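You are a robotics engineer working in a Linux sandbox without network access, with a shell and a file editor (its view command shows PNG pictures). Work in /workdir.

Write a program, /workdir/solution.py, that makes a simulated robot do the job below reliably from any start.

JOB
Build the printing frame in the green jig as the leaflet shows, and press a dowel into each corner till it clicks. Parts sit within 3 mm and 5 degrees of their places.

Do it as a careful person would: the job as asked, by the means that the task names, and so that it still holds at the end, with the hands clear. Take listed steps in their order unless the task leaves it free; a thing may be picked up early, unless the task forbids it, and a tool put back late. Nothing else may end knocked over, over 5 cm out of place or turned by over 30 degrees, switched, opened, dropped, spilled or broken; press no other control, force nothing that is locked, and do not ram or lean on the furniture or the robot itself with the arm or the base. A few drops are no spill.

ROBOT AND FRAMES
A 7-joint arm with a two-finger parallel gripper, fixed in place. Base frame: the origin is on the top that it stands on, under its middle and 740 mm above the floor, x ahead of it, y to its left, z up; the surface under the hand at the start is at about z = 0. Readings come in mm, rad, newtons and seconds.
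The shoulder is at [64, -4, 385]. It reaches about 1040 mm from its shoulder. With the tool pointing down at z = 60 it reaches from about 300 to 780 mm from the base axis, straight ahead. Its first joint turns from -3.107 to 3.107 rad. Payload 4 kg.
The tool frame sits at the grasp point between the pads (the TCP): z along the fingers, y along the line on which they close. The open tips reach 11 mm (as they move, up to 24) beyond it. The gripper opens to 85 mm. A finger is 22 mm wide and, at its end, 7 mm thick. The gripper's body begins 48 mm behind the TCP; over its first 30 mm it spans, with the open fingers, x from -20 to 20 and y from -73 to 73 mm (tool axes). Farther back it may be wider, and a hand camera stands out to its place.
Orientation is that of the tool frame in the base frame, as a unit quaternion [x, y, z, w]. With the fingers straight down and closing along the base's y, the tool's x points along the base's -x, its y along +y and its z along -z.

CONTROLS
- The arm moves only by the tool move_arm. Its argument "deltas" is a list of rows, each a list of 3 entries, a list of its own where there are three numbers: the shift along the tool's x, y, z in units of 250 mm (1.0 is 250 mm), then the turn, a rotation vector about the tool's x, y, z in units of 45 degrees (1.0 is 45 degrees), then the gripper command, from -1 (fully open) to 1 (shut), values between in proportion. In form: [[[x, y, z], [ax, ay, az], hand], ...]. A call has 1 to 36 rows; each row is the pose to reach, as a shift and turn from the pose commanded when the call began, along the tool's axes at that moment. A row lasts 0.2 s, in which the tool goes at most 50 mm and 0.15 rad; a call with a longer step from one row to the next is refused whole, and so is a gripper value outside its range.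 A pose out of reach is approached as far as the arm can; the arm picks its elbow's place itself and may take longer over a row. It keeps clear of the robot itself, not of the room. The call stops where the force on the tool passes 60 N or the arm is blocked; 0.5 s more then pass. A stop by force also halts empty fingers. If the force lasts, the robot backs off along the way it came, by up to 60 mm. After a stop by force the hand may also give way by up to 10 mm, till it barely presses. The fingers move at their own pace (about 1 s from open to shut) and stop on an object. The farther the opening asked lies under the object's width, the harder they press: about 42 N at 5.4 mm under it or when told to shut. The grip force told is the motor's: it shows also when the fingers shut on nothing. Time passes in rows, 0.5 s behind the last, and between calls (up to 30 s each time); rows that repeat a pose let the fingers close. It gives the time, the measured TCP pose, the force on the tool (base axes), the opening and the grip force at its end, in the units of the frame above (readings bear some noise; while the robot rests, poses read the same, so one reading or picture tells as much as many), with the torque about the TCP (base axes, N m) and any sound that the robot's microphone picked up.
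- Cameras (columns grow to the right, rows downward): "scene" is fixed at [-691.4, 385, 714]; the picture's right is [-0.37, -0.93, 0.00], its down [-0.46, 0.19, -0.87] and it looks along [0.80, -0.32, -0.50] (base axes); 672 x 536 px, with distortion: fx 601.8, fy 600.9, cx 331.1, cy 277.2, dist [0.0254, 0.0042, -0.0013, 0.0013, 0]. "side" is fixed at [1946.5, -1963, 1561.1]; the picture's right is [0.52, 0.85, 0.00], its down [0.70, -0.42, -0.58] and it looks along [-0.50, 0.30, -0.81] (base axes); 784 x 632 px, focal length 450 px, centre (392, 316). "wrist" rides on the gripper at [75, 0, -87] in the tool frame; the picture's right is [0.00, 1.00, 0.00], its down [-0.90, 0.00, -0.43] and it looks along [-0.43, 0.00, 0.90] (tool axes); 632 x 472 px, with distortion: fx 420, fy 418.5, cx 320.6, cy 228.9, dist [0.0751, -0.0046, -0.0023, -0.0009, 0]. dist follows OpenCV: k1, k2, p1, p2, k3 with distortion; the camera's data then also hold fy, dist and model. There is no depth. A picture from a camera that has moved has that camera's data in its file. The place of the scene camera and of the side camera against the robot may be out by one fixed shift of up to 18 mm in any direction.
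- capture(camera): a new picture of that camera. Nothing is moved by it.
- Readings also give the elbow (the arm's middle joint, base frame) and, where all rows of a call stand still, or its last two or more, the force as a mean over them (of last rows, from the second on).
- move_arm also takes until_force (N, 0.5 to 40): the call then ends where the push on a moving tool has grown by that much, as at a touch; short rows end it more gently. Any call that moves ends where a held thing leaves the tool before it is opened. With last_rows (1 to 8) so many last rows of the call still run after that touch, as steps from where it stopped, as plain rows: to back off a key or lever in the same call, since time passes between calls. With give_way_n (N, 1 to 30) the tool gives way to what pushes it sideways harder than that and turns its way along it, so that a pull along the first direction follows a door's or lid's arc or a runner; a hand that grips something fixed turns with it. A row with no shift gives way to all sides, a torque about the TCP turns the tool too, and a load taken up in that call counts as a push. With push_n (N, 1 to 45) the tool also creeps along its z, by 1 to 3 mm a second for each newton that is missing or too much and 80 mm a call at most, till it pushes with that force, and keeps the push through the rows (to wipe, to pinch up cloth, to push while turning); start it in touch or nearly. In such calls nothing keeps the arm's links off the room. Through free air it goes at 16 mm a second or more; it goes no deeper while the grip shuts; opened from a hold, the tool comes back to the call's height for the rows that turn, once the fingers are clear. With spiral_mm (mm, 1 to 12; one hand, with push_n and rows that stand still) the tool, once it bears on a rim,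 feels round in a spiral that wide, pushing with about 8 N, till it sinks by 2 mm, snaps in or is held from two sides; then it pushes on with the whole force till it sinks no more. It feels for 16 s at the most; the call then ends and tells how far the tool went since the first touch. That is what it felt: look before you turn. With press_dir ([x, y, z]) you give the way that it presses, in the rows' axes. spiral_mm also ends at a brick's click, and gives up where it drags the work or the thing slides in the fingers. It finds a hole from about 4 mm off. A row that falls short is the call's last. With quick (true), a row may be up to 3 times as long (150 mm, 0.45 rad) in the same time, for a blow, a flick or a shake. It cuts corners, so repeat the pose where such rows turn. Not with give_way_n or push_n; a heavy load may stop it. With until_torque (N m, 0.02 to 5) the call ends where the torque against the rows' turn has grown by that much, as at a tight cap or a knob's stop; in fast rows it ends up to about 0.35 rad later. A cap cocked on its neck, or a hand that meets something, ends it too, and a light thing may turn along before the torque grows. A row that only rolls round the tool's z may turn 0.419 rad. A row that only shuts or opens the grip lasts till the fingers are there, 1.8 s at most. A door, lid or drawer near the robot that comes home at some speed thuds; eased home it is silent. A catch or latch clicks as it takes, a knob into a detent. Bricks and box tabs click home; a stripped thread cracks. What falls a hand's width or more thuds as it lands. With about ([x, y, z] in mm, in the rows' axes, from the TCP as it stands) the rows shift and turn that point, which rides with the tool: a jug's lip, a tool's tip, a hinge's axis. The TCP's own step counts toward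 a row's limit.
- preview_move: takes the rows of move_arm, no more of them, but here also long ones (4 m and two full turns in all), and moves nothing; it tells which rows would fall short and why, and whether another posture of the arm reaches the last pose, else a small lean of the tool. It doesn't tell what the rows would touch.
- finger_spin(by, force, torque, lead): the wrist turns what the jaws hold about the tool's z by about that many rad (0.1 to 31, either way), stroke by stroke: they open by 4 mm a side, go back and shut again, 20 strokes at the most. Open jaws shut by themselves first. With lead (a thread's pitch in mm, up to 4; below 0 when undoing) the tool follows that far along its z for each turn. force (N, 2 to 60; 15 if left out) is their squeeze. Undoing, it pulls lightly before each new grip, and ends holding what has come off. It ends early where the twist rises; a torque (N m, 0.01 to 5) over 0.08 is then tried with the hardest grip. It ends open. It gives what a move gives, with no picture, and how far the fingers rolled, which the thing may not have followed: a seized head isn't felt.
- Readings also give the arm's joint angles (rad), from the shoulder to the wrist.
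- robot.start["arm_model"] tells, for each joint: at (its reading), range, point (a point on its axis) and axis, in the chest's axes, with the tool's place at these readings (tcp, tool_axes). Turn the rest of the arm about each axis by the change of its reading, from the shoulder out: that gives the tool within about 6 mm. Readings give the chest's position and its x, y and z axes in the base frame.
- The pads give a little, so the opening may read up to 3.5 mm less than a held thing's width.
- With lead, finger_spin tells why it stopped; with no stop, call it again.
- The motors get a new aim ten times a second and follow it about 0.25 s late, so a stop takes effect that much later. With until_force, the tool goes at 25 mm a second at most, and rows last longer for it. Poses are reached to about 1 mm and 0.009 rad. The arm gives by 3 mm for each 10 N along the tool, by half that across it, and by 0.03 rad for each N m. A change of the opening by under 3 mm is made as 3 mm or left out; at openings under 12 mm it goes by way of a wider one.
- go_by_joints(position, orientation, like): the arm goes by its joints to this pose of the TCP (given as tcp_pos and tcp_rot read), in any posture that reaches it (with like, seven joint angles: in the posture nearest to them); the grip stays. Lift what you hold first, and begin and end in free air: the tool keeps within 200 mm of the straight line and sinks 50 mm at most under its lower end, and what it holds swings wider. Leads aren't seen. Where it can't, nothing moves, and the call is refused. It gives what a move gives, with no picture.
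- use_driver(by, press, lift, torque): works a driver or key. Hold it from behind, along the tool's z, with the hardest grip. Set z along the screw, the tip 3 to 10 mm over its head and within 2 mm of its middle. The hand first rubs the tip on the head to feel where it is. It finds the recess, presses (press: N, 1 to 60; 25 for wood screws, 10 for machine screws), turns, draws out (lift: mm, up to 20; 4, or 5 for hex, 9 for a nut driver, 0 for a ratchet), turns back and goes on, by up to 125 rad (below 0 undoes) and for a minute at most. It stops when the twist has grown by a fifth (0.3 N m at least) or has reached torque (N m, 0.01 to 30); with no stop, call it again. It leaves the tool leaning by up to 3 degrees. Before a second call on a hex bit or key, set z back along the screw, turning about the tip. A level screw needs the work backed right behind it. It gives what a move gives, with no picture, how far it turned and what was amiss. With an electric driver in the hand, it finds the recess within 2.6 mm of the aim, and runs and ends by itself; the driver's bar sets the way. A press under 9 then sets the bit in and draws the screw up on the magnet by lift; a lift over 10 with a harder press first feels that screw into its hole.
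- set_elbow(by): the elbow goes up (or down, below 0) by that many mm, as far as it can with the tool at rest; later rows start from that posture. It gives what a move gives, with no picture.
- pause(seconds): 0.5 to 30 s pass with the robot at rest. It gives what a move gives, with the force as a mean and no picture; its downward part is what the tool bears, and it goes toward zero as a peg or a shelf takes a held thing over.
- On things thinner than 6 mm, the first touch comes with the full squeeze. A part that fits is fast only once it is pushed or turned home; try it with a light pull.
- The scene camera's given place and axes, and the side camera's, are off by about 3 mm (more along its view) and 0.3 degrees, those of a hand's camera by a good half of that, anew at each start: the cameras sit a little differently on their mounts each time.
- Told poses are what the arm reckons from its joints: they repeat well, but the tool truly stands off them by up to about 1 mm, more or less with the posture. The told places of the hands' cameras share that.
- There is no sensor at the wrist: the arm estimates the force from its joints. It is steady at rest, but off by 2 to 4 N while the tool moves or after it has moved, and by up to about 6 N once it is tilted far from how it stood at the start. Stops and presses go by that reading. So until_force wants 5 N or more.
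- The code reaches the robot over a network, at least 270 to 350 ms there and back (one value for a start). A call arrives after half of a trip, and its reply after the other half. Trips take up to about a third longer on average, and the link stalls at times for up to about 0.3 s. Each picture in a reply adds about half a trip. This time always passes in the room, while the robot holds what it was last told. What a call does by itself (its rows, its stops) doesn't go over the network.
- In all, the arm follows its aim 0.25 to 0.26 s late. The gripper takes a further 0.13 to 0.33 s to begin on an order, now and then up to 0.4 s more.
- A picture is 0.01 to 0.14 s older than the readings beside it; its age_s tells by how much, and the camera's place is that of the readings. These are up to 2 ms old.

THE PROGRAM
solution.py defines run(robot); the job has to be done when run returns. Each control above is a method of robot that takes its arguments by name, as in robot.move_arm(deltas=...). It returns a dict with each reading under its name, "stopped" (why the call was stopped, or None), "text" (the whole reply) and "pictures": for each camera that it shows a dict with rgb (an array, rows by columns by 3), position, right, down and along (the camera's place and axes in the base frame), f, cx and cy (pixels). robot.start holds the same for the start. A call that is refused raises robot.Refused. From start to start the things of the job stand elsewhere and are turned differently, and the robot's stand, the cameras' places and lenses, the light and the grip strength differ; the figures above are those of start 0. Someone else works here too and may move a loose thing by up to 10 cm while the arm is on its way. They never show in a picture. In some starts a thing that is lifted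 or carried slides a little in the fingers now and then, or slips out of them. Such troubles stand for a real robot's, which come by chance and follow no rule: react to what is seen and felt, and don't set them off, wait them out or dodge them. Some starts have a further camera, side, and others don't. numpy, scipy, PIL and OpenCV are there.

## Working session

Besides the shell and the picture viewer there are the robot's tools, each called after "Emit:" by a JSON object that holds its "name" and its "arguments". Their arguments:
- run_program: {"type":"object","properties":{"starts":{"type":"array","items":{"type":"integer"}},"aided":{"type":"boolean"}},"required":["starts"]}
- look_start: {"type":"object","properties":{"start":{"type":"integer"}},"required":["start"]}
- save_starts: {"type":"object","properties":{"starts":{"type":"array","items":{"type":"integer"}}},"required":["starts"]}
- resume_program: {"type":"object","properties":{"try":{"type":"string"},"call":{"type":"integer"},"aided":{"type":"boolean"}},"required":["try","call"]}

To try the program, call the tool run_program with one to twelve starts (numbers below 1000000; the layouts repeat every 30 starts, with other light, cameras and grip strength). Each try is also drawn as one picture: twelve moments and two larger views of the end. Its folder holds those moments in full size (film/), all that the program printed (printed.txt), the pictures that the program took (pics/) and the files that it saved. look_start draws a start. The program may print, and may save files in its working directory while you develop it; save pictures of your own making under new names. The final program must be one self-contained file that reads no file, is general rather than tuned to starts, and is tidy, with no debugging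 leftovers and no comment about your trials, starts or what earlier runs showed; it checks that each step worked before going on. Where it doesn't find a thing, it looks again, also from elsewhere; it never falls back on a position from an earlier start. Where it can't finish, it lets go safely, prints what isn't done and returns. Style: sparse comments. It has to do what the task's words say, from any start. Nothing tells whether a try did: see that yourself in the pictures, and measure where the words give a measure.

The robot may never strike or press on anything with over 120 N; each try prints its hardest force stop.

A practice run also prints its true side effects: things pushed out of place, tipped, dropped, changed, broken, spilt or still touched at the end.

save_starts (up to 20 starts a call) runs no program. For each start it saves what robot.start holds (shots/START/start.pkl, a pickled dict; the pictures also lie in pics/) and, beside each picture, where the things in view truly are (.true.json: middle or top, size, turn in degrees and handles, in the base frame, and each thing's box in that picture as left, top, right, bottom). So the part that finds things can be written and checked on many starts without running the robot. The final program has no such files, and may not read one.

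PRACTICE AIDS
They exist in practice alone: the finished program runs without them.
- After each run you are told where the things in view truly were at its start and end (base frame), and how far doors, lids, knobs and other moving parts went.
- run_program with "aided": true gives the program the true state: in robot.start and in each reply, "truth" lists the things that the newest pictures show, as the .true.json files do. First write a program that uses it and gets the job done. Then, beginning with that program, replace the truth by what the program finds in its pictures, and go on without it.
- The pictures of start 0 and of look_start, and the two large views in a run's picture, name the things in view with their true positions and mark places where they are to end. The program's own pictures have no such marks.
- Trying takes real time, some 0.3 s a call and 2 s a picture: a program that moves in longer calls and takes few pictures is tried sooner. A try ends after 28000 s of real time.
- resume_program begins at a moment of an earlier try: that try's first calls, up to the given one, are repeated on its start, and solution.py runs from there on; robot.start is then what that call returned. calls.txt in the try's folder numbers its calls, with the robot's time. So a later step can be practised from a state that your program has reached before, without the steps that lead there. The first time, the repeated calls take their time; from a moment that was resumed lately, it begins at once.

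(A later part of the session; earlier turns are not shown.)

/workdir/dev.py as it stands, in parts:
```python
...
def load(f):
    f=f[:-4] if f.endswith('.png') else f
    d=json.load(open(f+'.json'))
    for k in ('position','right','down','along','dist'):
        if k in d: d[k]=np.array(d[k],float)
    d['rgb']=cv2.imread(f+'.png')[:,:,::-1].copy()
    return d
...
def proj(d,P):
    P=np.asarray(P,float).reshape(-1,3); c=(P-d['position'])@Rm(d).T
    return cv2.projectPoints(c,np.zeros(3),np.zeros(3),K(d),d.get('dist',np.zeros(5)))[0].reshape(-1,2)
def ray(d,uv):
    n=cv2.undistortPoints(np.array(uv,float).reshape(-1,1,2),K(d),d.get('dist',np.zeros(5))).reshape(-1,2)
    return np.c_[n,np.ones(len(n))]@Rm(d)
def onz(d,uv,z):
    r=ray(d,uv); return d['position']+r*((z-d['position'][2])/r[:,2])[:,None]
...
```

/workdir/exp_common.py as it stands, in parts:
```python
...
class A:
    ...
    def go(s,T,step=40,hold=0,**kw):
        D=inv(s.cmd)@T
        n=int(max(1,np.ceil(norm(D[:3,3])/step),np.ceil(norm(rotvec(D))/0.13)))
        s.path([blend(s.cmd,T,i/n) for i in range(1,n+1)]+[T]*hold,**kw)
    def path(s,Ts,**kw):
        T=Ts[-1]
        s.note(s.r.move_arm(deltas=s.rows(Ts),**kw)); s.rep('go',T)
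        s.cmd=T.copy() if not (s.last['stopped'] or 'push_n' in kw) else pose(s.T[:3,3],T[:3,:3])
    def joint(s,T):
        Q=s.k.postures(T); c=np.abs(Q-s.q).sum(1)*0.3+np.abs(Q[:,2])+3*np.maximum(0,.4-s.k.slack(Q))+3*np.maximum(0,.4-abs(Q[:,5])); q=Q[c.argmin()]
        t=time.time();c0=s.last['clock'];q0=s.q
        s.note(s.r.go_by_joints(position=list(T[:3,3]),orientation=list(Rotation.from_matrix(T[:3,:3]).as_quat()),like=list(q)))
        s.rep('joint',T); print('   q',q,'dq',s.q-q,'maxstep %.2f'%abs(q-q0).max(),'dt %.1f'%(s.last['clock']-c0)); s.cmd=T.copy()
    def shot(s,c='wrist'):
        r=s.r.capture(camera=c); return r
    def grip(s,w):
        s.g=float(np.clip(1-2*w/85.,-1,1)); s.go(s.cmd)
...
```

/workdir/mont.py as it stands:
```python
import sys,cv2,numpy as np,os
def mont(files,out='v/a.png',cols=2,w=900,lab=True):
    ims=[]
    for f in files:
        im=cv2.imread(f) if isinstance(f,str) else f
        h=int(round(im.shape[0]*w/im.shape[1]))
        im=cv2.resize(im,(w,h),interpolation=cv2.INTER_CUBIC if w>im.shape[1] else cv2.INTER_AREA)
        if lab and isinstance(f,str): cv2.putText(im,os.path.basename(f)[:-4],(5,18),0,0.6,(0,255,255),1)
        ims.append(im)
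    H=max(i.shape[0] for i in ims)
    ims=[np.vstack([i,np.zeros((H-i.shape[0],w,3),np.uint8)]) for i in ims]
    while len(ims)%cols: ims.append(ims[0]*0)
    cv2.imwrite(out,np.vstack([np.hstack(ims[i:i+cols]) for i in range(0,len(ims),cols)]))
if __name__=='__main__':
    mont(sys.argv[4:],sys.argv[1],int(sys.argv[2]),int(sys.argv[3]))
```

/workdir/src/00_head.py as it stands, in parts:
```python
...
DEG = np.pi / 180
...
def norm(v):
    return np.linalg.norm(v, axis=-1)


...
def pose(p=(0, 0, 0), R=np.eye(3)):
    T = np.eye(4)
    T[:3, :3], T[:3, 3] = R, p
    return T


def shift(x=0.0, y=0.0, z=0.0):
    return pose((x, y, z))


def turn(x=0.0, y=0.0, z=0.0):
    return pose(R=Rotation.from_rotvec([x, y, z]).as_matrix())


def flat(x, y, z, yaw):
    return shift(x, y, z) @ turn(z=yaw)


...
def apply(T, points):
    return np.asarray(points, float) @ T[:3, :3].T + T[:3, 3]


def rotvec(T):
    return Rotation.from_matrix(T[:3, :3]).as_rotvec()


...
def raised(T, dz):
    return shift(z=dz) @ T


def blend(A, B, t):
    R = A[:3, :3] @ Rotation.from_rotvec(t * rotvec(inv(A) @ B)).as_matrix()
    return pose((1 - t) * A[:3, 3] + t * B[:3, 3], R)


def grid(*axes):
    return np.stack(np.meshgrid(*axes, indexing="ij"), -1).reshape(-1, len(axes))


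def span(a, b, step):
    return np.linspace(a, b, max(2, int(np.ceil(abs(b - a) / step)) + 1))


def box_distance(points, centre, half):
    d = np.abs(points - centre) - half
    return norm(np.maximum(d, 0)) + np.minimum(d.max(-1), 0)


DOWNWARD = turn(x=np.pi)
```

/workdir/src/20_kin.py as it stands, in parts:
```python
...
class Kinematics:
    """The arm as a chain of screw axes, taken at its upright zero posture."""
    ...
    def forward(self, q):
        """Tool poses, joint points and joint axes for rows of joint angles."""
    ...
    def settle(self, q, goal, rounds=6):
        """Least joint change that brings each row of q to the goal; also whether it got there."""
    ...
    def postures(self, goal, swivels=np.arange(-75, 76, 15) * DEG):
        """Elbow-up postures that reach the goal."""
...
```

View /workdir/runs/006_start28/film.png

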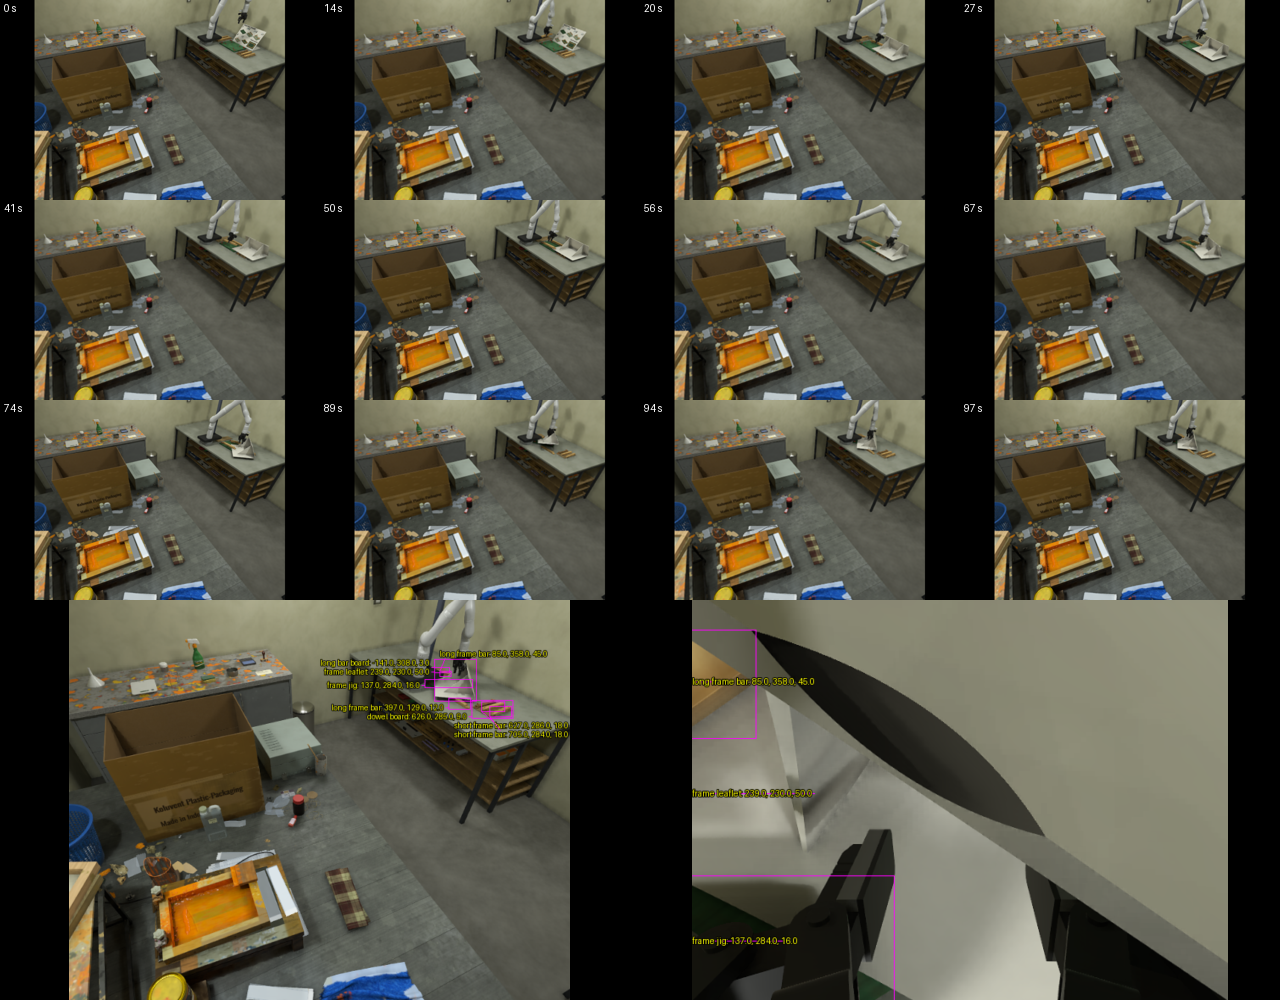

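```bash
cd /workdir; python3 - <<'EOF'
from dev import *
d=load('shots/16/pics/000_scene'); print({k:v for k,v in d.items() if k!='rgb'})
np.set_printoptions(precision=0,suppress=True)
# post: intersect rays with the vertical plane through the post
for s,pts in ((12,[(228,96),(245,160),(243,197),(230,197),(257,197),(287,152),(237,91),(222,100),(240,313),(263,260)]),):
    d=load(f'shots/{s}/pics/000_scene'); 
    for p in pts:
        r=ray(d,(np.array(p)+.5)*672/900-.5)[0]; t=(169-d['position'][1])/r[1]; print(p,d['position']+t*r)
EOF
cat > solution.py <<'EOF'
exec(open('/workdir/exp_common.py').read())
def run(robot):
    a=A(robot)
    c=robot.start['pictures']['scene']
    p=c['position']+c['along']*260+np.array([0,0,-40])
    print(p)
    h=np.arctan2(c['along'][1],c['along'][0])
    for yaw in (h,h+np.pi/2):
        a.joint(flat(*p,yaw)@DOWNWARD)
        for w in (85,45,18):
            a.grip(w); r=a.shot('scene'); print('POSE',a.T.tolist())
    a.joint(flat(450,0,200,0)@DOWNWARD)
    for t in (0,15,30,45,-45,60):
        T=flat(450,0,0,np.pi/2)@DOWNWARD@turn(y=t*DEG)@shift(z=-24.5)
        a.joint(raised(T,60)); a.go(raised(T,15)); a.go(raised(T,-5),until_force=5); print('TILT',t,'tip centre z',(a.T@shift(z=24.5))[2,3]); a.go(raised(T,60))
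EOF
```

```text
{'position': array([397.2, 489.5, 535.6]), 'right': array([-0.9646,  0.2636,  0.    ]), 'down': array([ 0.2103,  0.7695, -0.603 ]), 'along': array([-0.159 , -0.5817, -0.7977]), 'f': 255.5, 'cx': 331.1, 'cy': 277.2, 'fy': 255.1, 'dist': array([ 0.0254,  0.0042, -0.0013,  0.0013,  0.    ]), 'model': 'radial', 'age_s': 0.035}
(228, 96) [-76. 169. 896.]
(245, 160) [-56. 169. 798.]
(243, 197) [-67. 169. 738.]
(230, 197) [-92. 169. 739.]
(257, 197) [-40. 169. 738.]
(287, 152) [ 23. 169. 807.]
(237, 91) [-58. 169. 903.]
(222, 100) [-87. 169. 891.]
(240, 313) [-96. 169. 535.]
(263, 260) [-40. 169. 631.]
```

Emit:
{"name": "run_program", "arguments": {"starts": [16]}}

```text
start 16: the program ran to its end; ended at 88 s after 39 calls; force stops 0; side effects: none; picture: runs/007_start16/film.png
truly, at the start (base frame, mm): frame jig middle [325.0, 290.0, 16.0], turned 0.0 degrees; long frame bar middle [9.0, 352.0, 18.0], turned 84.0 degrees; short frame bar middle [632.0, 334.0, 18.0], turned 94.0 degrees; long frame bar middle [75.0, 345.0, 18.0], turned 84.0 degrees; short frame bar middle [710.0, 298.0, 18.0], turned 97.0 degrees; beech dowel middle [515.0, 323.0, 5.0], turned -137.0 degrees; beech dowel middle [674.0, 212.0, 11.0], turned -46.0 degrees; beech dowel middle [539.0, 268.0, 5.0], turned -167.0 degrees; beech dowel middle [565.0, 435.0, 5.0], turned 67.0 degrees; dowel board middle [647.0, 291.0, 9.0], turned 7.0 degrees
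truly, at the end (base frame, mm): frame jig middle [325.0, 290.0, 16.0], turned 0.0 degrees; long frame bar middle [9.0, 352.0, 18.0], turned 84.0 degrees; short frame bar middle [632.0, 334.0, 18.0], turned 94.0 degrees; long frame bar middle [75.0, 345.0, 18.0], turned 84.0 degrees; short frame bar middle [710.0, 298.0, 18.0], turned 97.0 degrees; beech dowel middle [515.0, 323.0, 5.0], turned -137.0 degrees; beech dowel middle [674.0, 212.0, 11.0], turned -46.0 degrees; beech dowel middle [539.0, 268.0, 5.0], turned -167.0 degrees; beech dowel middle [565.0, 435.0, 5.0], turned 67.0 degrees; dowel board middle [647.0, 291.0, 9.0], turned 7.0 degrees
.15 0.07 0.03] F [-0.1, 2.2, 1.0] M [-0.24, 0.08, -0.04] w 18.0 0.2 stopped in row 1: the force on the tool changed by as much as was asked; the commanded pose now lies on the row's line, as far along as the tool got {'stopped in row 1': "the force on the tool changed by as much as was asked; the commanded pose now lies on the row's line, as far along as the tool got"}
TILT 45 tip centre z 7.82207003698101
go t 60.7 [450.   -17.32  77.32] err [-0.7   0.32 -0.02] [-0.1   0.03 -0.07] F [0.0, 2.1, -2.0] M [0.0, 0.13, -0.11] w 18.0 0.0  {}
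joint t 68.2 [450.    17.32  77.32] err [ 0.1   0.18 -0.72] [0.1  0.18 0.01] F [0.0, 0.4, -1.5] M [-0.19, 0.07, 0.11] w 18.0 0.1  {}
   q [0.54 1.04 0.   1.8  0.83 0.97 0.31] dq [-0.  0.  0. -0. -0. -0.  0.] maxstep 2.24 dt 7.5
go t 69.4 [450.    17.32  32.32] err [-0.2   0.18 -0.52] [ 0.03  0.19 -0.17] F [2.2, 0.8, -1.2] M [-0.14, 0.3, -0.14] w 18.0 0.1  {}
go t 70.9 [450.    17.32  12.32] err [ 0.    0.58 12.68] [0.1  0.18 0.01] F [0.6, 0.8, 0.0] M [-0.03, 0.1, 0.07] w 18.0 0.1 stopped in row 1: the force on the tool changed by as much as was asked; the commanded pose now lies on the row's line, as far along as the tool got {'stopped in row 1': "the force on the tool changed by as much as was asked; the commanded pose now lies on the row's line, as far along as the tool got"}
TILT -45 tip centre z 7.644819571828741
go t 72.1 [450.    17.32  77.32] err [-0.4  -0.22  0.08] [0.18 0.11 0.04] F [1.2, 0.8, -1.0] M [-0.18, 0.11, -0.02] w 18.0 0.1  {}
joint t 83.9 [450.   -21.22  72.25] err [-0.2   0.52  0.25] [ 0.09 -0.2  -0.3 ] F [-0.1, 2.6, -1.3] M [-0.06, -0.07, -0.01] w 18.0 0.2  {}
   q [-0.64  1.22  0.    1.63  2.31 -1.23 -0.25] dq [ 0.01 -0.    0.02  0.   -0.02 -0.01  0.02] maxstep 2.20 dt 11.8
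go t 85.1 [450.   -21.22  27.25] err [-0.1   0.42 -0.55] [ 0.2  -0.17 -0.19] F [-0.5, 0.5, 1.6] M [-0.28, 0.04, -0.12] w 18.0 0.0  {}
go t 86.6 [450.   -21.22   7.25] err [-0.1   0.12 14.35] [ 0.09 -0.06 -0.22] F [-0.5, 0.5, 0.6] M [-0.17, 0.05, -0.05] w 18.0 0.6 stopped in row 1: the force on the tool changed by as much as was asked; the commanded pose now lies on the row's line, as far along as the tool got {'stopped in row 1': "the force on the tool changed by as much as was asked; the commanded pose now lies on the row's line, as far along as the tool got"}
TILT 60 tip centre z 9.384456509996758
go t 87.8 [450.   -21.22  72.25] err [ 0.1   0.12 -0.45] [ 0.02 -0.13 -0.26] F [-0.2, 1.6, -1.6] M [0.06, -0.02, -0.06] w 18.0 0.1  {}
```

```bash
cd /workdir; grep TILT runs/007_start16/printed.txt; python3 - <<'EOF'
from dev import *
import glob
R='runs/007_start16/'
Ts=[np.array(eval(l[5:])) for l in open(R+'printed.txt') if l.startswith('POSE')]
fs=sorted(glob.glob(R+'pics/*scene.png'))[1:]
ims=[]
for i in (0,1,2,5):
    d=load(fs[i]);T=Ts[i]; ax=1 if i<3 else 0; S=4
    X,Z=np.meshgrid(np.arange(-100,100,1/S),np.arange(-130,50,1/S))
    q=proj(d,T[:3,3]+X[...,None]*T[:3,ax]+Z[...,None]*T[:3,2]).reshape(X.shape+(2,)).astype(np.float32)
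    im=cv2.remap(d['rgb'][:,:,::-1],q[...,0],q[...,1],cv2.INTER_CUBIC); im=np.clip(255*(im/255.)**.55,0,255).astype(np.uint8); o=im.copy()
    for x in range(-100,100,10): cv2.line(o,(int((x+100)*S),0),(int((x+100)*S),999),(0,255,255) if x else (0,0,255),1); cv2.putText(o,str(x),(int((x+100)*S)-14,12),0,.35,(0,0,255),1)
    for z in range(-130,50,10): cv2.line(o,(0,int((z+130)*S)),(999,int((z+130)*S)),(0,255,255) if z else (0,0,255),1); cv2.putText(o,str(z),(0,int((z+130)*S)),0,.4,(0,0,255),1)
    ims.append(cv2.addWeighted(im,.65,o,.35,0))
cv2.imwrite('v/a.png',np.vstack([np.hstack(ims[:2]),np.hstack(ims[2:])]))
EOF
```

```text
TILT 0 tip centre z -0.09990197137565104
TILT 15 tip centre z 2.6300814813481104
TILT 30 tip centre z 5.582157850629727
TILT 45 tip centre z 7.82207003698101
TILT -45 tip centre z 7.644819571828741
TILT 60 tip centre z 9.384456509996758
```

View /workdir/v/a.png

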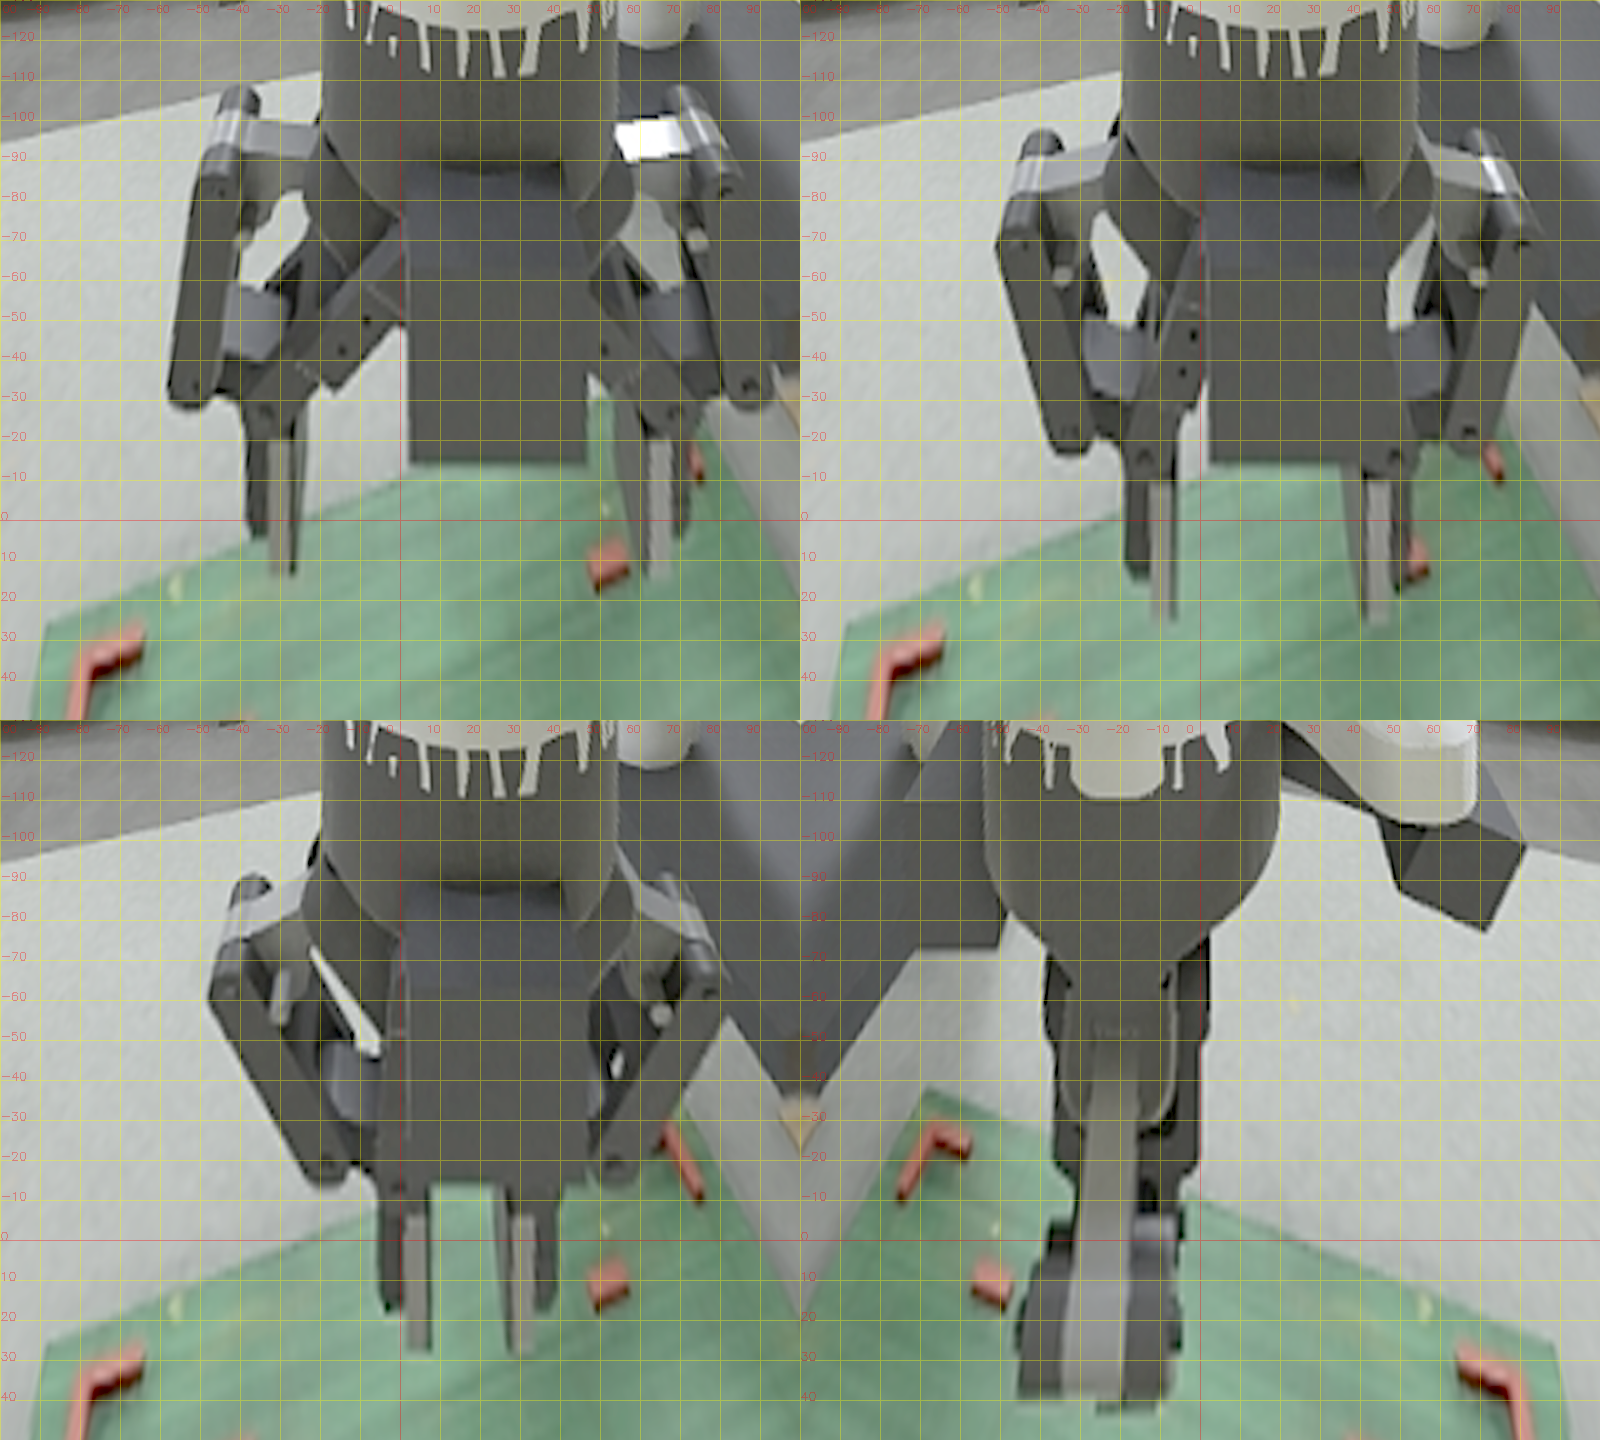

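```bash
cd /workdir; python3 - <<'EOF'
from dev import *
np.set_printoptions(precision=0,suppress=True)
d=load('runs/004_start0/pics/003_wrist'); print('wall',onz(d,np.array([[20,392],[870,392]])*632/900,0))
print('leaflet bottom',onz(d,np.array([[116,135],[795,163]])*632/900,2))
d=load('shots/5/pics/000_wrist'); print('wall5',onz(d,np.array([[280,250],[478,92]])*632/480,0)@np.array([.707,.707]), np.array([747,53])@np.array([.707,.707]))
EOF
cat > src/10_parts.py <<'EOF'
# ---------------------------------------------------------------- parts

DECK, STOP_TOP = 20.0, 31.0
BAR_WIDTH, BAR_HEIGHT, LAP = 28.0, 24.0, 28.0
BAR_LENGTH = {"long": 300.0, "short": 200.0}
HOLE_AT = {"long": 136.0, "short": 86.0}
HOLE_RADIUS = 5.4
FRAME_TOP = DECK + BAR_HEIGHT
DOWEL_LENGTH, DOWEL_RADIUS = 34.0, 5.0
BOARD = 6.0
LEAFLET = (420.0, 328.0)
LEAFLET_SLOPE = np.arctan2(265, 193)


class Box:
    """A box with rounded edges, for collisions and lines of sight."""

    def __init__(self, T, half, radius=0.0):
        self.T, self.half, self.radius = T, np.array(half, float), radius

    def moved(self, T):
        return Box(T @ self.T, self.half, self.radius)

    def distance(self, points):
        return box_distance((points - self.T[:3, 3]) @ self.T[:3, :3], 0, self.half) - self.radius

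    def hides(self, eye, points):
        R, half = self.T[:3, :3], self.half + self.radius - 0.2
        origin, ray = (eye - self.T[:3, 3]) @ R, (points - eye) @ R + 1e-9
        a, b = (-half - origin) / ray, (half - origin) / ray
        near, far = np.minimum(a, b).max(-1), np.maximum(a, b).min(-1)
        return (near < far) & (near < 1) & (far > 0)


def block(x, y, z):
    low, high = np.sort(np.array([x, y, z], float), 1).T
    return Box(pose((low + high) / 2), (high - low) / 2)

EOF
cat > src/25_plan.py <<'EOF'

# ---------------------------------------------------------------- collisions and routes

PLATE = block((-90, 123), (-128, 221), (73, 103))
COLUMN = Box(shift(60, 0, 250), (0, 0, 150), 50)
STAND = [PLATE, block((-70, 130), (-95, 95), (0, 75)), Box(shift(-59, 169, 500), (0, 0, 400), 29),
         Box(shift(-57, 169, 105), (40, 40, 8), 6), block((-90, 30), (115, 215), (790, 910))]
TRANSIT_FLOOR = 78.0


def tip_reach(opening):
    return np.interp(opening, [0, 14, 20, 30, 40, 60, 85], [24.2, 24.5, 24.4, 23.7, 22.4, 18.9, 11.0])


def rod(a, b, radius, step):
    t = span(0, 1, step / max(norm(np.subtract(b, a)), 1e-6))[:, None]
    return np.c_[(1 - t) * a + t * np.array(b, float), np.full(len(t), radius)]


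def hand_spheres(opening, fine=False):
    """Rows of x, y, z, radius in the tool frame; with fine, the fingers are traced closely."""
    y, tip = opening / 2, tip_reach(opening)
    if fine:
        pad = grid(span(-11, 11, 3.7), [y, y + 7.3], tip - np.array([0, 3, 6, 10, 14, 19, 25, 31]))
        back = grid([-8, 0, 8], [y + 13.5], tip - np.array([8, 14, 22, 30]))
        finger = [np.c_[np.r_[pad, back], np.zeros(len(pad) + len(back))]]
    else:
        finger = [rod((0, y + 4, tip - 8), (0, y + 6, tip - 30), 14, 12)]
    finger += [rod((x, y + 7, tip - 46), (x, 14, -70), 9, 12) for x in (-11, 11)]
    finger += [rod((0, y + 24, tip - 48), (0, 57, -72 - opening / 6), 12, 12)]
    finger += [rod((60, 12, -150), (60, 32, -150), 22, 20), rod((-42, 9, -98), (-42, 9, -108), 22, 20)]
    finger = np.concatenate(finger)
    body = [rod((0, 0, -105), (0, 0, -250), 41, 25), rod((0, -25, -72), (0, 25, -72), 24, 25),
            rod((82, -6, -99), (82, 6, -99), 20, 20)]
    return np.concatenate([finger, finger * [1, -1, 1, 1]] + body)


def placed(spheres, T):
    return np.c_[apply(T, spheres[:, :3]), spheres[:, 3]]


def clearance(spheres, boxes, floor=0.0):
    """Least distance from each set of spheres to the boxes and the floor."""
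    points, radii = spheres[..., :3], spheres[..., 3]
    distance = points[..., 2] - floor
    low, high = points.reshape(-1, 3).min(0), points.reshape(-1, 3).max(0)
    for box in boxes:
        if box_distance(box.T[:3, 3], (low + high) / 2, (high - low) / 2) < norm(box.half) + box.radius + 90:
            distance = np.minimum(distance, box.distance(points))
    return (distance - radii).min(-1)


class Planner:
    """Finds postures and joint routes that keep the arm, the hand and its load clear."""

    def __init__(self, kinematics):
        self.kin = kinematics
        self.room = []
        self.random = np.random.default_rng(0)

    def arm_gap(self, points):
        def link(a, b, steps, radii):
            t = np.array(steps)[:, None]
            centres = (1 - t) * points[:, None, a] + t * points[:, None, b]
            return np.concatenate([centres, np.tile(np.array(radii)[:, None], (len(points), 1, 1))], -1)
        upper = link(1, 3, np.linspace(0.2, 1, 9), [52] * 7 + [60, 66])
        fore = link(3, 5, np.linspace(0.15, 1, 8), [58, 50, 46, 44, 44, 46, 52, 58])
        return np.minimum(clearance(upper, STAND + self.room, TRANSIT_FLOOR),
                          clearance(fore, STAND + self.room + [COLUMN], TRANSIT_FLOOR))

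    def gap(self, q, load, floor=TRANSIT_FLOOR):
        T, points, _ = self.kin.forward(q)
        spheres = np.tile(load, (len(T), 1, 1))
        spheres[..., :3] = load[:, :3] @ T[:, :3, :3].transpose(0, 2, 1) + T[:, None, :3, 3]
        return np.minimum(self.arm_gap(points), clearance(spheres, STAND + self.room + [COLUMN], floor))

    def follow(self, poses, q=None):
        """Postures at the first pose that can trace all the poses, with their costs, best first."""
        first = self.kin.postures(poses[0]) if q is None else np.atleast_2d(q)
        q, cost, alive = first, np.zeros(len(first)), np.arange(len(first))
        for T in poses:
            if not len(alive):
                break
            before = q
            q, there = self.kin.settle(q, T)
            slack, gap = self.kin.slack(q), self.arm_gap(self.kin.forward(q)[1])
            good = there & (slack > 0.05) & (gap > 14) & (q[:, 3] > 0.3) & (np.abs(q - before).max(1) < 0.7)
            strain = (0.5 * np.abs(q[:, 2]) + 6 * np.maximum(0, 0.3 - slack) + np.maximum(0, 50 - gap) / 15
                      + 6 * np.maximum(0, 0.4 - np.abs(q[:, 5])) + 4 * np.maximum(0, 0.7 - q[:, 3]))
            q, alive, cost = q[good], alive[good], np.maximum(cost, strain)[good]
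        order = np.argsort(cost)
        return first[alive][order], cost[order]

    def passable(self, a, b, load, margin):
        n = int(np.abs(b - a).sum() / 0.035) + 2
        t = np.linspace(0, 1, n)[:, None]
        q = a + t * (b - a)
        if n > 16 and self.gap(q[4:-4:6], load).min() < min(margin):
            return False
        sweep = np.abs(b - a).sum()
        need = np.minimum(margin[1], np.minimum(margin[0] + 40 * sweep * t[:, 0], margin[2] + 40 * sweep * (1 - t[:, 0])))
        return bool((self.gap(q, load) >= need).all())

    def route(self, start, goal, load, margin=22.0):
        """Joint waypoints from start to goal, or None."""
        def free(a, b):
            ends = np.minimum(self.gap(np.array([a, b]), load) - 1, margin)
            return self.passable(a, b, load, (ends[0], margin, ends[1]))

        if free(start, goal):
            return [goal]
        nodes, parents, sides = [start, goal], [None, None], [0, 1]
        low, high = np.minimum(start, goal), np.maximum(start, goal)
        for k in range(500):
            spread = np.array([0.3, 0.3, 0.5, 0.3, 0.3, 0.3, 0.3]) * min(0.4 + k / 40, 3)
            t = self.random.choice([0, 1, self.random.random(), self.random.random()])
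            q = start + t * (goal - start) + self.random.normal(size=7) * spread
            if k % 3 == 2:
                q = self.random.uniform(low - spread, high + spread)
            q[1] -= self.random.uniform(0, 0.5)
            q = np.clip(q, self.kin.low + 0.15, self.kin.high - 0.15)
            if self.gap(q, load)[0] < margin + 5:
                continue
            links = []
            for side in (0, 1):
                near = sorted((i for i in range(len(nodes)) if sides[i] == side), key=lambda i: norm(nodes[i] - q))
                links.append(next((i for i in near[:2] if free(nodes[i], q)), None))
            if None not in links:
                halves = [[], []]
                for half, i in zip(halves, links):
                    while i is not None:
                        half.append(nodes[i])
                        i = parents[i]
                return self.tighten(halves[0][::-1] + [q] + halves[1], free)[1:]
            for side, i in enumerate(links):
                if i is not None:
                    nodes.append(q), parents.append(i), sides.append(side)
        return None

    @staticmethod
    def tighten(path, free):
        for _ in range(3):
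            i = 1
            while i < len(path) - 1:
                before, after = path[i - 1], path[i + 1]
                if free(before, after):
                    del path[i]
                    continue
                for joints in ([0, 1, 2, 3, 4, 5, 6], [4, 5, 6], [0, 2]):
                    q = path[i].copy()
                    q[joints] += 0.4 * ((before + after) / 2 - q)[joints]
                    if free(before, q) and free(q, after):
                        path[i] = q
                i += 1
        return path

EOF
cat > src/30_arm.py <<'EOF'

# ---------------------------------------------------------------- arm

class Arm:
    """Absolute moves on top of the robot's relative ones."""

    def __init__(self, robot):
        self.robot = robot
        self.kin = Kinematics(robot.start)
        self.planner = Planner(self.kin)
        self.sounds = ""
        self.note(robot.start)
        self.aim = self.T.copy()
        self.opening = min(self.width, 85.0)
        self.load = np.zeros((0, 4))

    def note(self, reply):
        self.reply = reply
        self.T = pose(reply["tcp_pos"], Rotation.from_quat(reply["tcp_rot"]).as_matrix())
        self.q = np.array(reply["joint angles"], float)
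        self.width, self.force = reply["width"], np.array(reply["wrist_force"], float)
        self.stopped = reply["stopped"]
        self.sounds += " ".join(line for line in reply["text"].splitlines() if "click" in line)

    def spheres(self):
        return np.r_[hand_spheres(self.width), self.load]

    def rows(self, poses, **options):
        steps = [inv(self.aim) @ T for T in poses]
        hand = float(np.clip(1 - self.opening / 42.5, -1, 1))
        deltas = [[(D[:3, 3] / 250).tolist(), (rotvec(D) / (np.pi / 4)).tolist(), hand] for D in steps]
        self.note(self.robot.move_arm(deltas=deltas, **options))
        self.aim = poses[-1].copy()
        if self.stopped and "measured one" in self.stopped:
            self.aim = self.T.copy()
        elif self.stopped or "push_n" in options:
            self.aim[:3, 3] = self.T[:3, 3]
        return not self.stopped

    def line(self, goal, step=30.0, dwell=0, **options):
        """Straight move; False where it was stopped."""
        poses = between(self.aim, goal, step) + [goal] * dwell
        return all(self.rows(poses[i:i + 36], **options) for i in range(0, len(poses), 36))

    def grip(self, opening):
        self.opening = opening
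        self.rows([self.aim])

    def go(self, goal, q):
        """Goes by a planned joint route to the posture q at the goal; False where there is no way."""
        route = self.planner.route(self.q, q, self.spheres())
        if route is None:
            return False
        for k, corner in enumerate(route):
            start = self.q
            parts = int(np.ceil(np.abs(corner - start).max() / 1.0 + 1e-6))
            for i in range(1, parts + 1):
                like = start + (corner - start) * i / parts
                T = goal if (k, i) == (len(route) - 1, parts) else self.kin.forward(like)[0][0]
                try:
                    self.note(self.robot.go_by_joints(
                        position=T[:3, 3].tolist(), like=like.tolist(),
                        orientation=Rotation.from_matrix(T[:3, :3]).as_quat().tolist()))
                except self.robot.Refused as why:
                    log("refused", why, like)
                    return False
                self.aim = self.T.copy() if self.stopped else T.copy()
                if self.stopped or np.abs(self.q - like).max() > 0.3:
                    log("joint move off", self.stopped, self.q, like)
                    return False
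        return True


def between(A, B, step):
    D = inv(A) @ B
    n = int(max(1, np.ceil(norm(D[:3, 3]) / step), np.ceil(norm(rotvec(D)) / min(0.12, step / 150))))
    return [blend(A, B, i / n) for i in range(1, n + 1)]

EOF
cat > lib.py <<'EOF'
import glob,time
for _f in sorted(glob.glob('/workdir/src/*.py')):
    exec(compile(open(_f).read(),_f,'exec'))
np.set_printoptions(precision=2,suppress=True,linewidth=200)
def log(*a): print(*a,flush=True)
EOF
cat > solution.py <<'EOF'
exec(open('/workdir/lib.py').read())
import json
CAM=pose((75,0,-87),np.array([[0,1,0],[-.9027,0,-.4303],[-.4303,0,.9027]]).T)
def view(target,dist,yaw,lean=0):
    # tool pose whose camera looks at target; tool x heads along yaw
    R=flat(0,0,0,yaw)@DOWNWARD@turn(y=np.arcsin(.4303)+lean)
    C=R@CAM
    p=np.array(target)-dist*C[:3,2]-C[:3,3]
    return pose(p,R[:3,:3])
def run(robot):
    a=Arm(robot); pl=a.planner
    truth={}
    def shot(tag):
        r=robot.capture(camera='wrist'); print('SHOT',tag,a.T[:3,3],a.q,r['text'][:0],flush=True)
        json.dump(r['truth'],open(f'truth_{tag}.json','w'))
        for t in r['truth']: truth[t['name']]=t
    def goto(Ts):
        t=time.time(); C=[]
        for T in Ts:
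            Q,c=pl.follow([T])
            for q,cc in zip(Q,c):
                if pl.gap(q,a.spheres())[0]>22: C.append((cc+0.5*np.abs(q-a.q).max()+0.1*np.abs(q-a.q).sum(),T,q))
        C.sort(key=lambda c:c[0])
        for c,T,q in C[:4]:
            if a.go(T,q): return True
        print('NO WAY',len(C)); return False
    a.line(raised(a.aim,400-a.aim[2,3]))
    pl.room=[block((-2000,2000),(-2000,2000),(0,0))]
    pl.room=[Box(flat(60,0,0,az)@shift(640),(200,400,270)) for az in np.arange(0,360,30)*DEG]+[Box(flat(60,0,0,az)@shift(840),(200,600,2000)) for az in np.arange(0,360,30)*DEG]
    for i,az in enumerate(np.array([-35,5,45,85,135])*DEG):
        tgt=(60+500*np.cos(az),500*np.sin(az),0)
        if goto([view(tgt,620,az+d,0.07) for d in (0,)]): shot(f's{i}')
    L=truth.get('frame leaflet')
    if L is None: print('no leaflet'); return
    T=flat(L['centre'][0],L['centre'][1],132,L['yaw']*DEG)
    pl.room=[Box(T@turn(x=LEAFLET_SLOPE)@shift(z=-80),(212,166,82)),Box(T@shift(y=400),(2000,270,2000))]
    J=truth['frame jig']
    if goto([view(J['centre'],380,y) for y in np.arange(0,360,30)*DEG]): shot('jig')
    D=truth['dowel board']; B=flat(*D['centre'],D['yaw']*DEG)
    for k,(dy) in enumerate((-80,80)):
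        if goto([view(apply(B,(-20,dy,0)),300,y) for y in np.arange(0,360,30)*DEG]): shot(f'd{k}')
EOF
```

```text
wall [[713. 644.   0.]
 [-36. 648.  -0.]]
leaflet bottom [[540. 404.   2.]
 [114. 423.   2.]]Traceback (most recent call last):
  File "<stdin>", line 5, in <module>
ValueError: matmul: Input operand 1 has a mismatch in its core dimension 0, with gufunc signature (n?,k),(k,m?)->(n?,m?) (size 2 is different from 3)
```

Emit:
{"name": "run_program", "arguments": {"starts": [7,1], "aided": true}}

```text
start 7: the program ran to its end; ended at 27 s after 12 calls; force stops 0; side effects: none; picture: runs/008_start7/film.png
truly, at the start (base frame, mm): frame jig middle [139.0, 408.0, 16.0], turned -30.0 degrees; long frame bar middle [-165.0, 249.0, 18.0], turned 129.0 degrees; short frame bar middle [279.0, 776.0, 18.0], turned 14.0 degrees; long frame bar middle [-114.0, 291.0, 18.0], turned 129.0 degrees; short frame bar middle [431.0, 623.0, 18.0], turned 131.0 degrees; beech dowel middle [424.0, 546.0, 5.0], turned 150.0 degrees; beech dowel middle [318.0, 487.0, 5.0], turned -141.0 degrees; beech dowel middle [369.0, 503.0, 5.0], turned 132.0 degrees; beech dowel middle [174.0, 665.0, 11.0], turned 46.0 degrees; frame leaflet middle [-94.0, 663.0, 133.0], turned 45.0 degrees; long bar board middle [-139.0, 270.0, 3.0], turned 39.0 degrees
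truly, at the end (base frame, mm): frame jig middle [139.0, 408.0, 16.0], turned -30.0 degrees; long frame bar middle [-165.0, 249.0, 18.0], turned 129.0 degrees; short frame bar middle [279.0, 776.0, 18.0], turned 14.0 degrees; long frame bar middle [-114.0, 291.0, 18.0], turned 129.0 degrees; short frame bar middle [431.0, 623.0, 18.0], turned 131.0 degrees; beech dowel middle [424.0, 546.0, 5.0], turned 150.0 degrees; beech dowel middle [318.0, 487.0, 5.0], turned -141.0 degrees; beech dowel middle [369.0, 503.0, 5.0], turned 132.0 degrees; beech dowel middle [174.0, 665.0, 11.0], turned 46.0 degrees
SHOT s0 [ 415.5 -249.2  505.8] [ 0.57 -0.2   0.98  1.76  0.29  1.   -0.26] 
SHOT s1 [493.1  38.1 505.8] [ 0.15 -0.08  0.06  1.74  0.01  0.96 -0.01] 
SHOT s2 [367.1 306.9 505.6] [ 0.63 -0.07 -0.14  1.74 -0.01  0.96  0.01] 
SHOT s3 [ 98.  432.9 505.4] [ 0.12  0.46 -1.92  1.71  0.73  1.17 -0.64] 
NO WAY 0
no leaflet

start 1: the program ran to its end; ended at 28 s after 12 calls; force stops 0; side effects: none; picture: runs/008_start1/film.png
truly, at the start (base frame, mm): frame jig middle [429.0, -73.0, 16.0], turned 60.0 degrees; long frame bar middle [224.0, 254.0, 18.0], turned 46.0 degrees; short frame bar middle [687.0, -239.0, 18.0], turned 30.0 degrees; long frame bar middle [329.0, 276.0, 18.0], turned -139.0 degrees; short frame bar middle [702.0, -298.0, 18.0], turned -149.0 degrees; beech dowel middle [668.0, -211.0, 11.0], turned -110.0 degrees; beech dowel middle [707.0, -182.0, 11.0], turned -79.0 degrees; beech dowel middle [565.0, -236.0, 11.0], turned -123.0 degrees; beech dowel middle [719.0, -145.0, 23.0], turned 30.0 degrees; frame leaflet middle [661.0, 168.0, 133.0], turned -44.0 degrees
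truly, at the end (base frame, mm): frame jig middle [429.0, -73.0, 16.0], turned 60.0 degrees; long frame bar middle [224.0, 254.0, 18.0], turned 46.0 degrees; short frame bar middle [687.0, -239.0, 18.0], turned 30.0 degrees; long frame bar middle [329.0, 276.0, 18.0], turned -139.0 degrees; short frame bar middle [702.0, -298.0, 18.0], turned -149.0 degrees; beech dowel middle [565.0, -236.0, 11.0], turned -123.0 degrees; beech dowel middle [719.0, -145.0, 23.0], turned 30.0 degrees
SHOT s0 [ 415.5 -249.   505.8] [ 0.56 -0.2   0.97  1.76  0.29  0.99 -0.27] 
SHOT s1 [492.3  38.1 505.6] [ 0.12 -0.07  0.03  1.74  0.    0.96  0.  ] 
SHOT s2 [366.7 306.5 505.6] [ 0.68 -0.07 -0.09  1.74 -0.02  0.96  0.02] 
SHOT s3 [ 98.3 432.4 505.9] [ 0.12  0.46 -1.92  1.71  0.72  1.17 -0.64] 
NO WAY 0
no leaflet
```

```bash
cd /workdir; ls runs/008_start7; for f in runs/008_start7/truth*; do python3 -c "
import json,sys; print([t['name'] for t in json.load(open('$f'))])"; done; python3 mont.py v/a.png 4 480 $(ls runs/008_start7/pics/*wrist.png | tail -4) $(ls runs/008_start1/pics/*wrist.png | tail -4)
```

```text
calls.txt
film
film.png
pics
printed.txt
solution.py
truth_s0.json
truth_s1.json
truth_s2.json
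truth_s3.json
['frame jig', 'long frame bar', 'short frame bar', 'long frame bar', 'short frame bar', 'beech dowel', 'beech dowel', 'beech dowel', 'beech dowel']
['frame jig', 'long frame bar', 'short frame bar', 'long frame bar', 'short frame bar', 'beech dowel', 'beech dowel', 'beech dowel', 'beech dowel']
['frame jig', 'long frame bar', 'short frame bar', 'long frame bar', 'short frame bar', 'beech dowel', 'beech dowel', 'beech dowel', 'beech dowel']
['frame jig', 'long frame bar', 'short frame bar', 'long frame bar', 'short frame bar', 'beech dowel', 'beech dowel', 'beech dowel', 'beech dowel']
```

View /workdir/v/a.png

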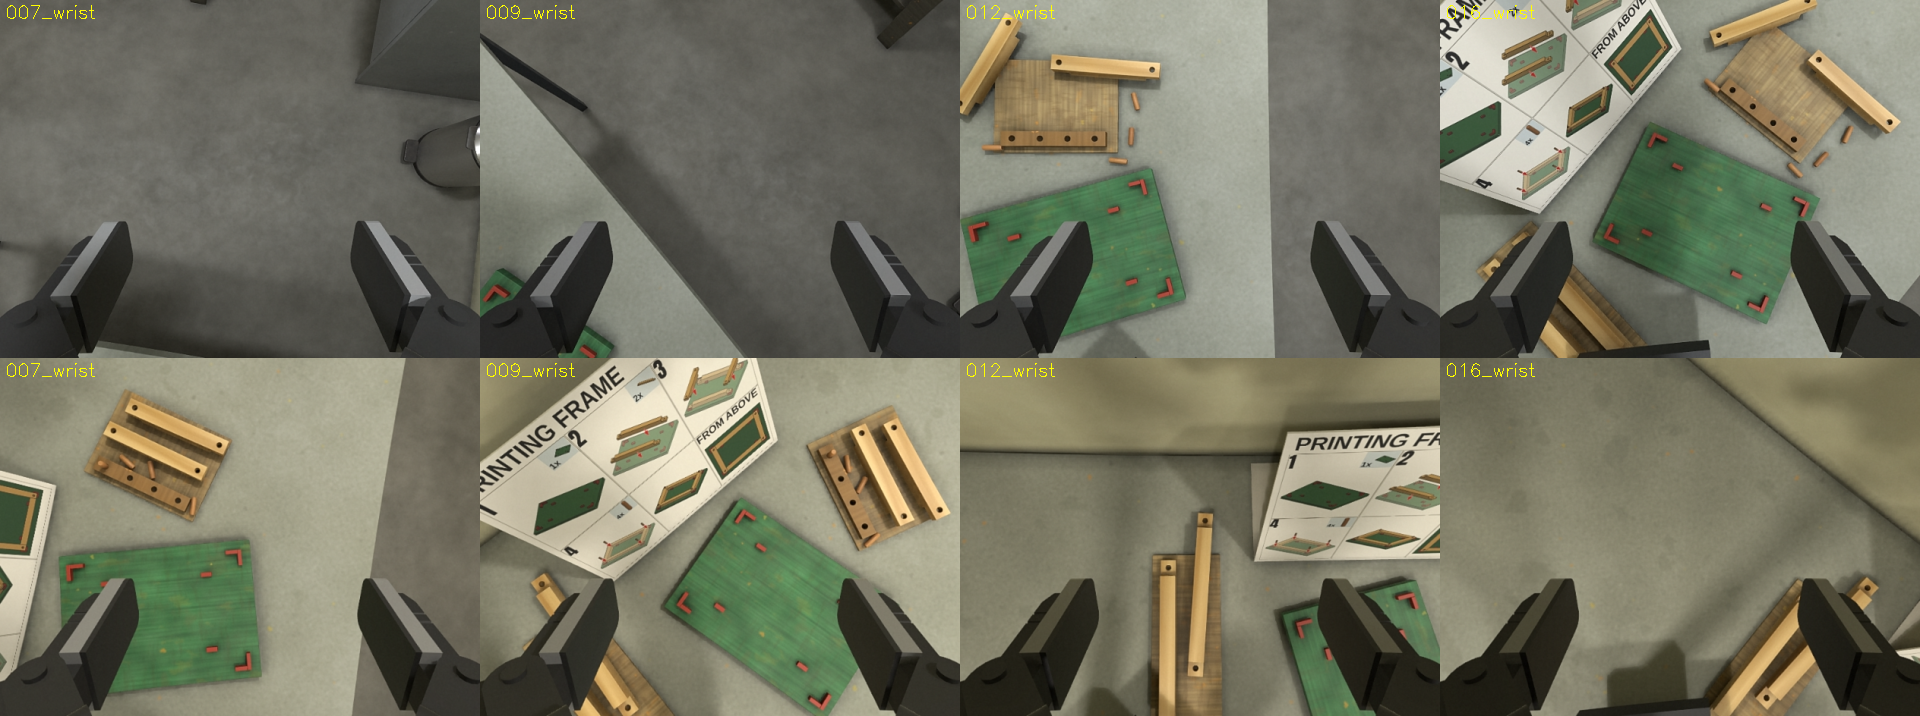

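```bash
cd /workdir; python3 - <<'EOF'
import json,pickle,glob
DB={}
for s in range(30):
    th=[]
    for f in glob.glob(f'shots/{s}/pics/*.true.json'):
        for t in json.load(open(f))['things']:
            t.pop('box',None)
            if t not in th: th.append(t)
    DB[s]=th
    print(s,sorted(set(t['name'] for t in th)-{'frame jig','long frame bar','short frame bar','beech dowel'}),sum(t['name']=='beech dowel' for t in th),end=' | ')
json.dump(DB,open('truth.json','w'))
EOF
cat > solution.py <<'EOF'
exec(open('/workdir/lib.py').read())
import json
CAM=pose((75,0,-87),np.array([[0,1,0],[-.9027,0,-.4303],[-.4303,0,.9027]]).T)
def view(target,dist,yaw,lean=0):
    R=flat(0,0,0,yaw)@DOWNWARD@turn(y=np.arcsin(.4303)+lean)
    C=R@CAM
    p=np.array(target)-dist*C[:3,2]-C[:3,3]
    return pose(p,R[:3,:3])
def run(robot):
    a=Arm(robot); pl=a.planner
    truth=list(robot.start['truth'])
    def shot(tag):
        r=robot.capture(camera='wrist'); print('SHOT',tag,a.T[:3,3],a.q,flush=True)
        for t in r['truth']:
            if t not in truth: truth.append(t)
        json.dump(truth,open(f'truth.json','w'))
    def goto(Ts):
        C=[]
        for pen,T in Ts:
            Q,c=pl.follow([T])
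            for q,cc in zip(Q,c):
                if pl.gap(q,a.spheres())[0]>22: C.append((pen+cc+0.5*np.abs(q-a.q).max()+0.1*np.abs(q-a.q).sum(),T,q))
        C.sort(key=lambda c:c[0])
        for c,T,q in C[:4]:
            if a.go(T,q): return True
        print('NO WAY',len(C)); return False
    a.line(raised(a.aim,400-a.aim[2,3]))
    pl.room=[Box(flat(60,0,0,az)@shift(500),(200,400,262)) for az in np.arange(0,360,30)*DEG]+[Box(flat(60,0,0,az)@shift(900),(200,600,2000)) for az in np.arange(0,360,30)*DEG]
    for i,az in enumerate(np.array([-35,5,45,85,130])*DEG):
        tgt=(60+470*np.cos(az),470*np.sin(az),0)
        if goto([(abs(d)+3*abs(l-.07),view(tgt,620,az+d,l)) for d in (0,-.8,.8,-1.57,1.57) for l in (0.07,-.15,.3)]): shot(f's{i}')
    S=[t['centre'] for t in truth if t['name']=='beech dowel']; c=np.mean(S,0)
    for k,(dy) in enumerate((-70,70)):
        if goto([(0,view(c+(0,dy,0),420,y)) for y in np.arange(0,360,30)*DEG]): shot(f'd{k}')
EOF
```

```text
0 ['dowel board', 'frame leaflet'] 4 | 1 ['frame leaflet'] 4 | 2 ['frame leaflet', 'long bar board'] 0 | 3 [] 0 | 4 ['dowel board', 'frame leaflet'] 4 | 5 ['frame leaflet', 'long bar board'] 2 | 6 ['frame leaflet', 'long bar board'] 3 | 7 ['frame leaflet', 'long bar board'] 4 | 8 [] 3 | 9 ['dowel board', 'frame leaflet', 'long bar board'] 4 | 10 ['dowel board', 'frame leaflet'] 4 | 11 ['frame leaflet', 'long bar board'] 2 | 12 ['dowel board'] 4 | 13 ['dowel board', 'frame leaflet'] 4 | 14 [] 0 | 15 ['dowel board', 'frame leaflet'] 3 | 16 ['dowel board'] 4 | 17 ['frame leaflet', 'long bar board'] 4 | 18 ['dowel board', 'frame leaflet'] 4 | 19 [] 2 | 20 ['frame leaflet', 'long bar board'] 3 | 21 ['dowel board', 'frame leaflet', 'long bar board'] 4 | 22 ['dowel board', 'frame leaflet'] 4 | 23 ['dowel board',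 'frame leaflet', 'long bar board'] 3 | 24 ['frame leaflet', 'long bar board'] 0 | 25 ['dowel board', 'frame leaflet', 'long bar board'] 4 | 26 ['dowel board', 'frame leaflet'] 4 | 27 [] 3 | 28 ['frame leaflet', 'long bar board'] 4 | 29 ['dowel board'] 4 | 
```

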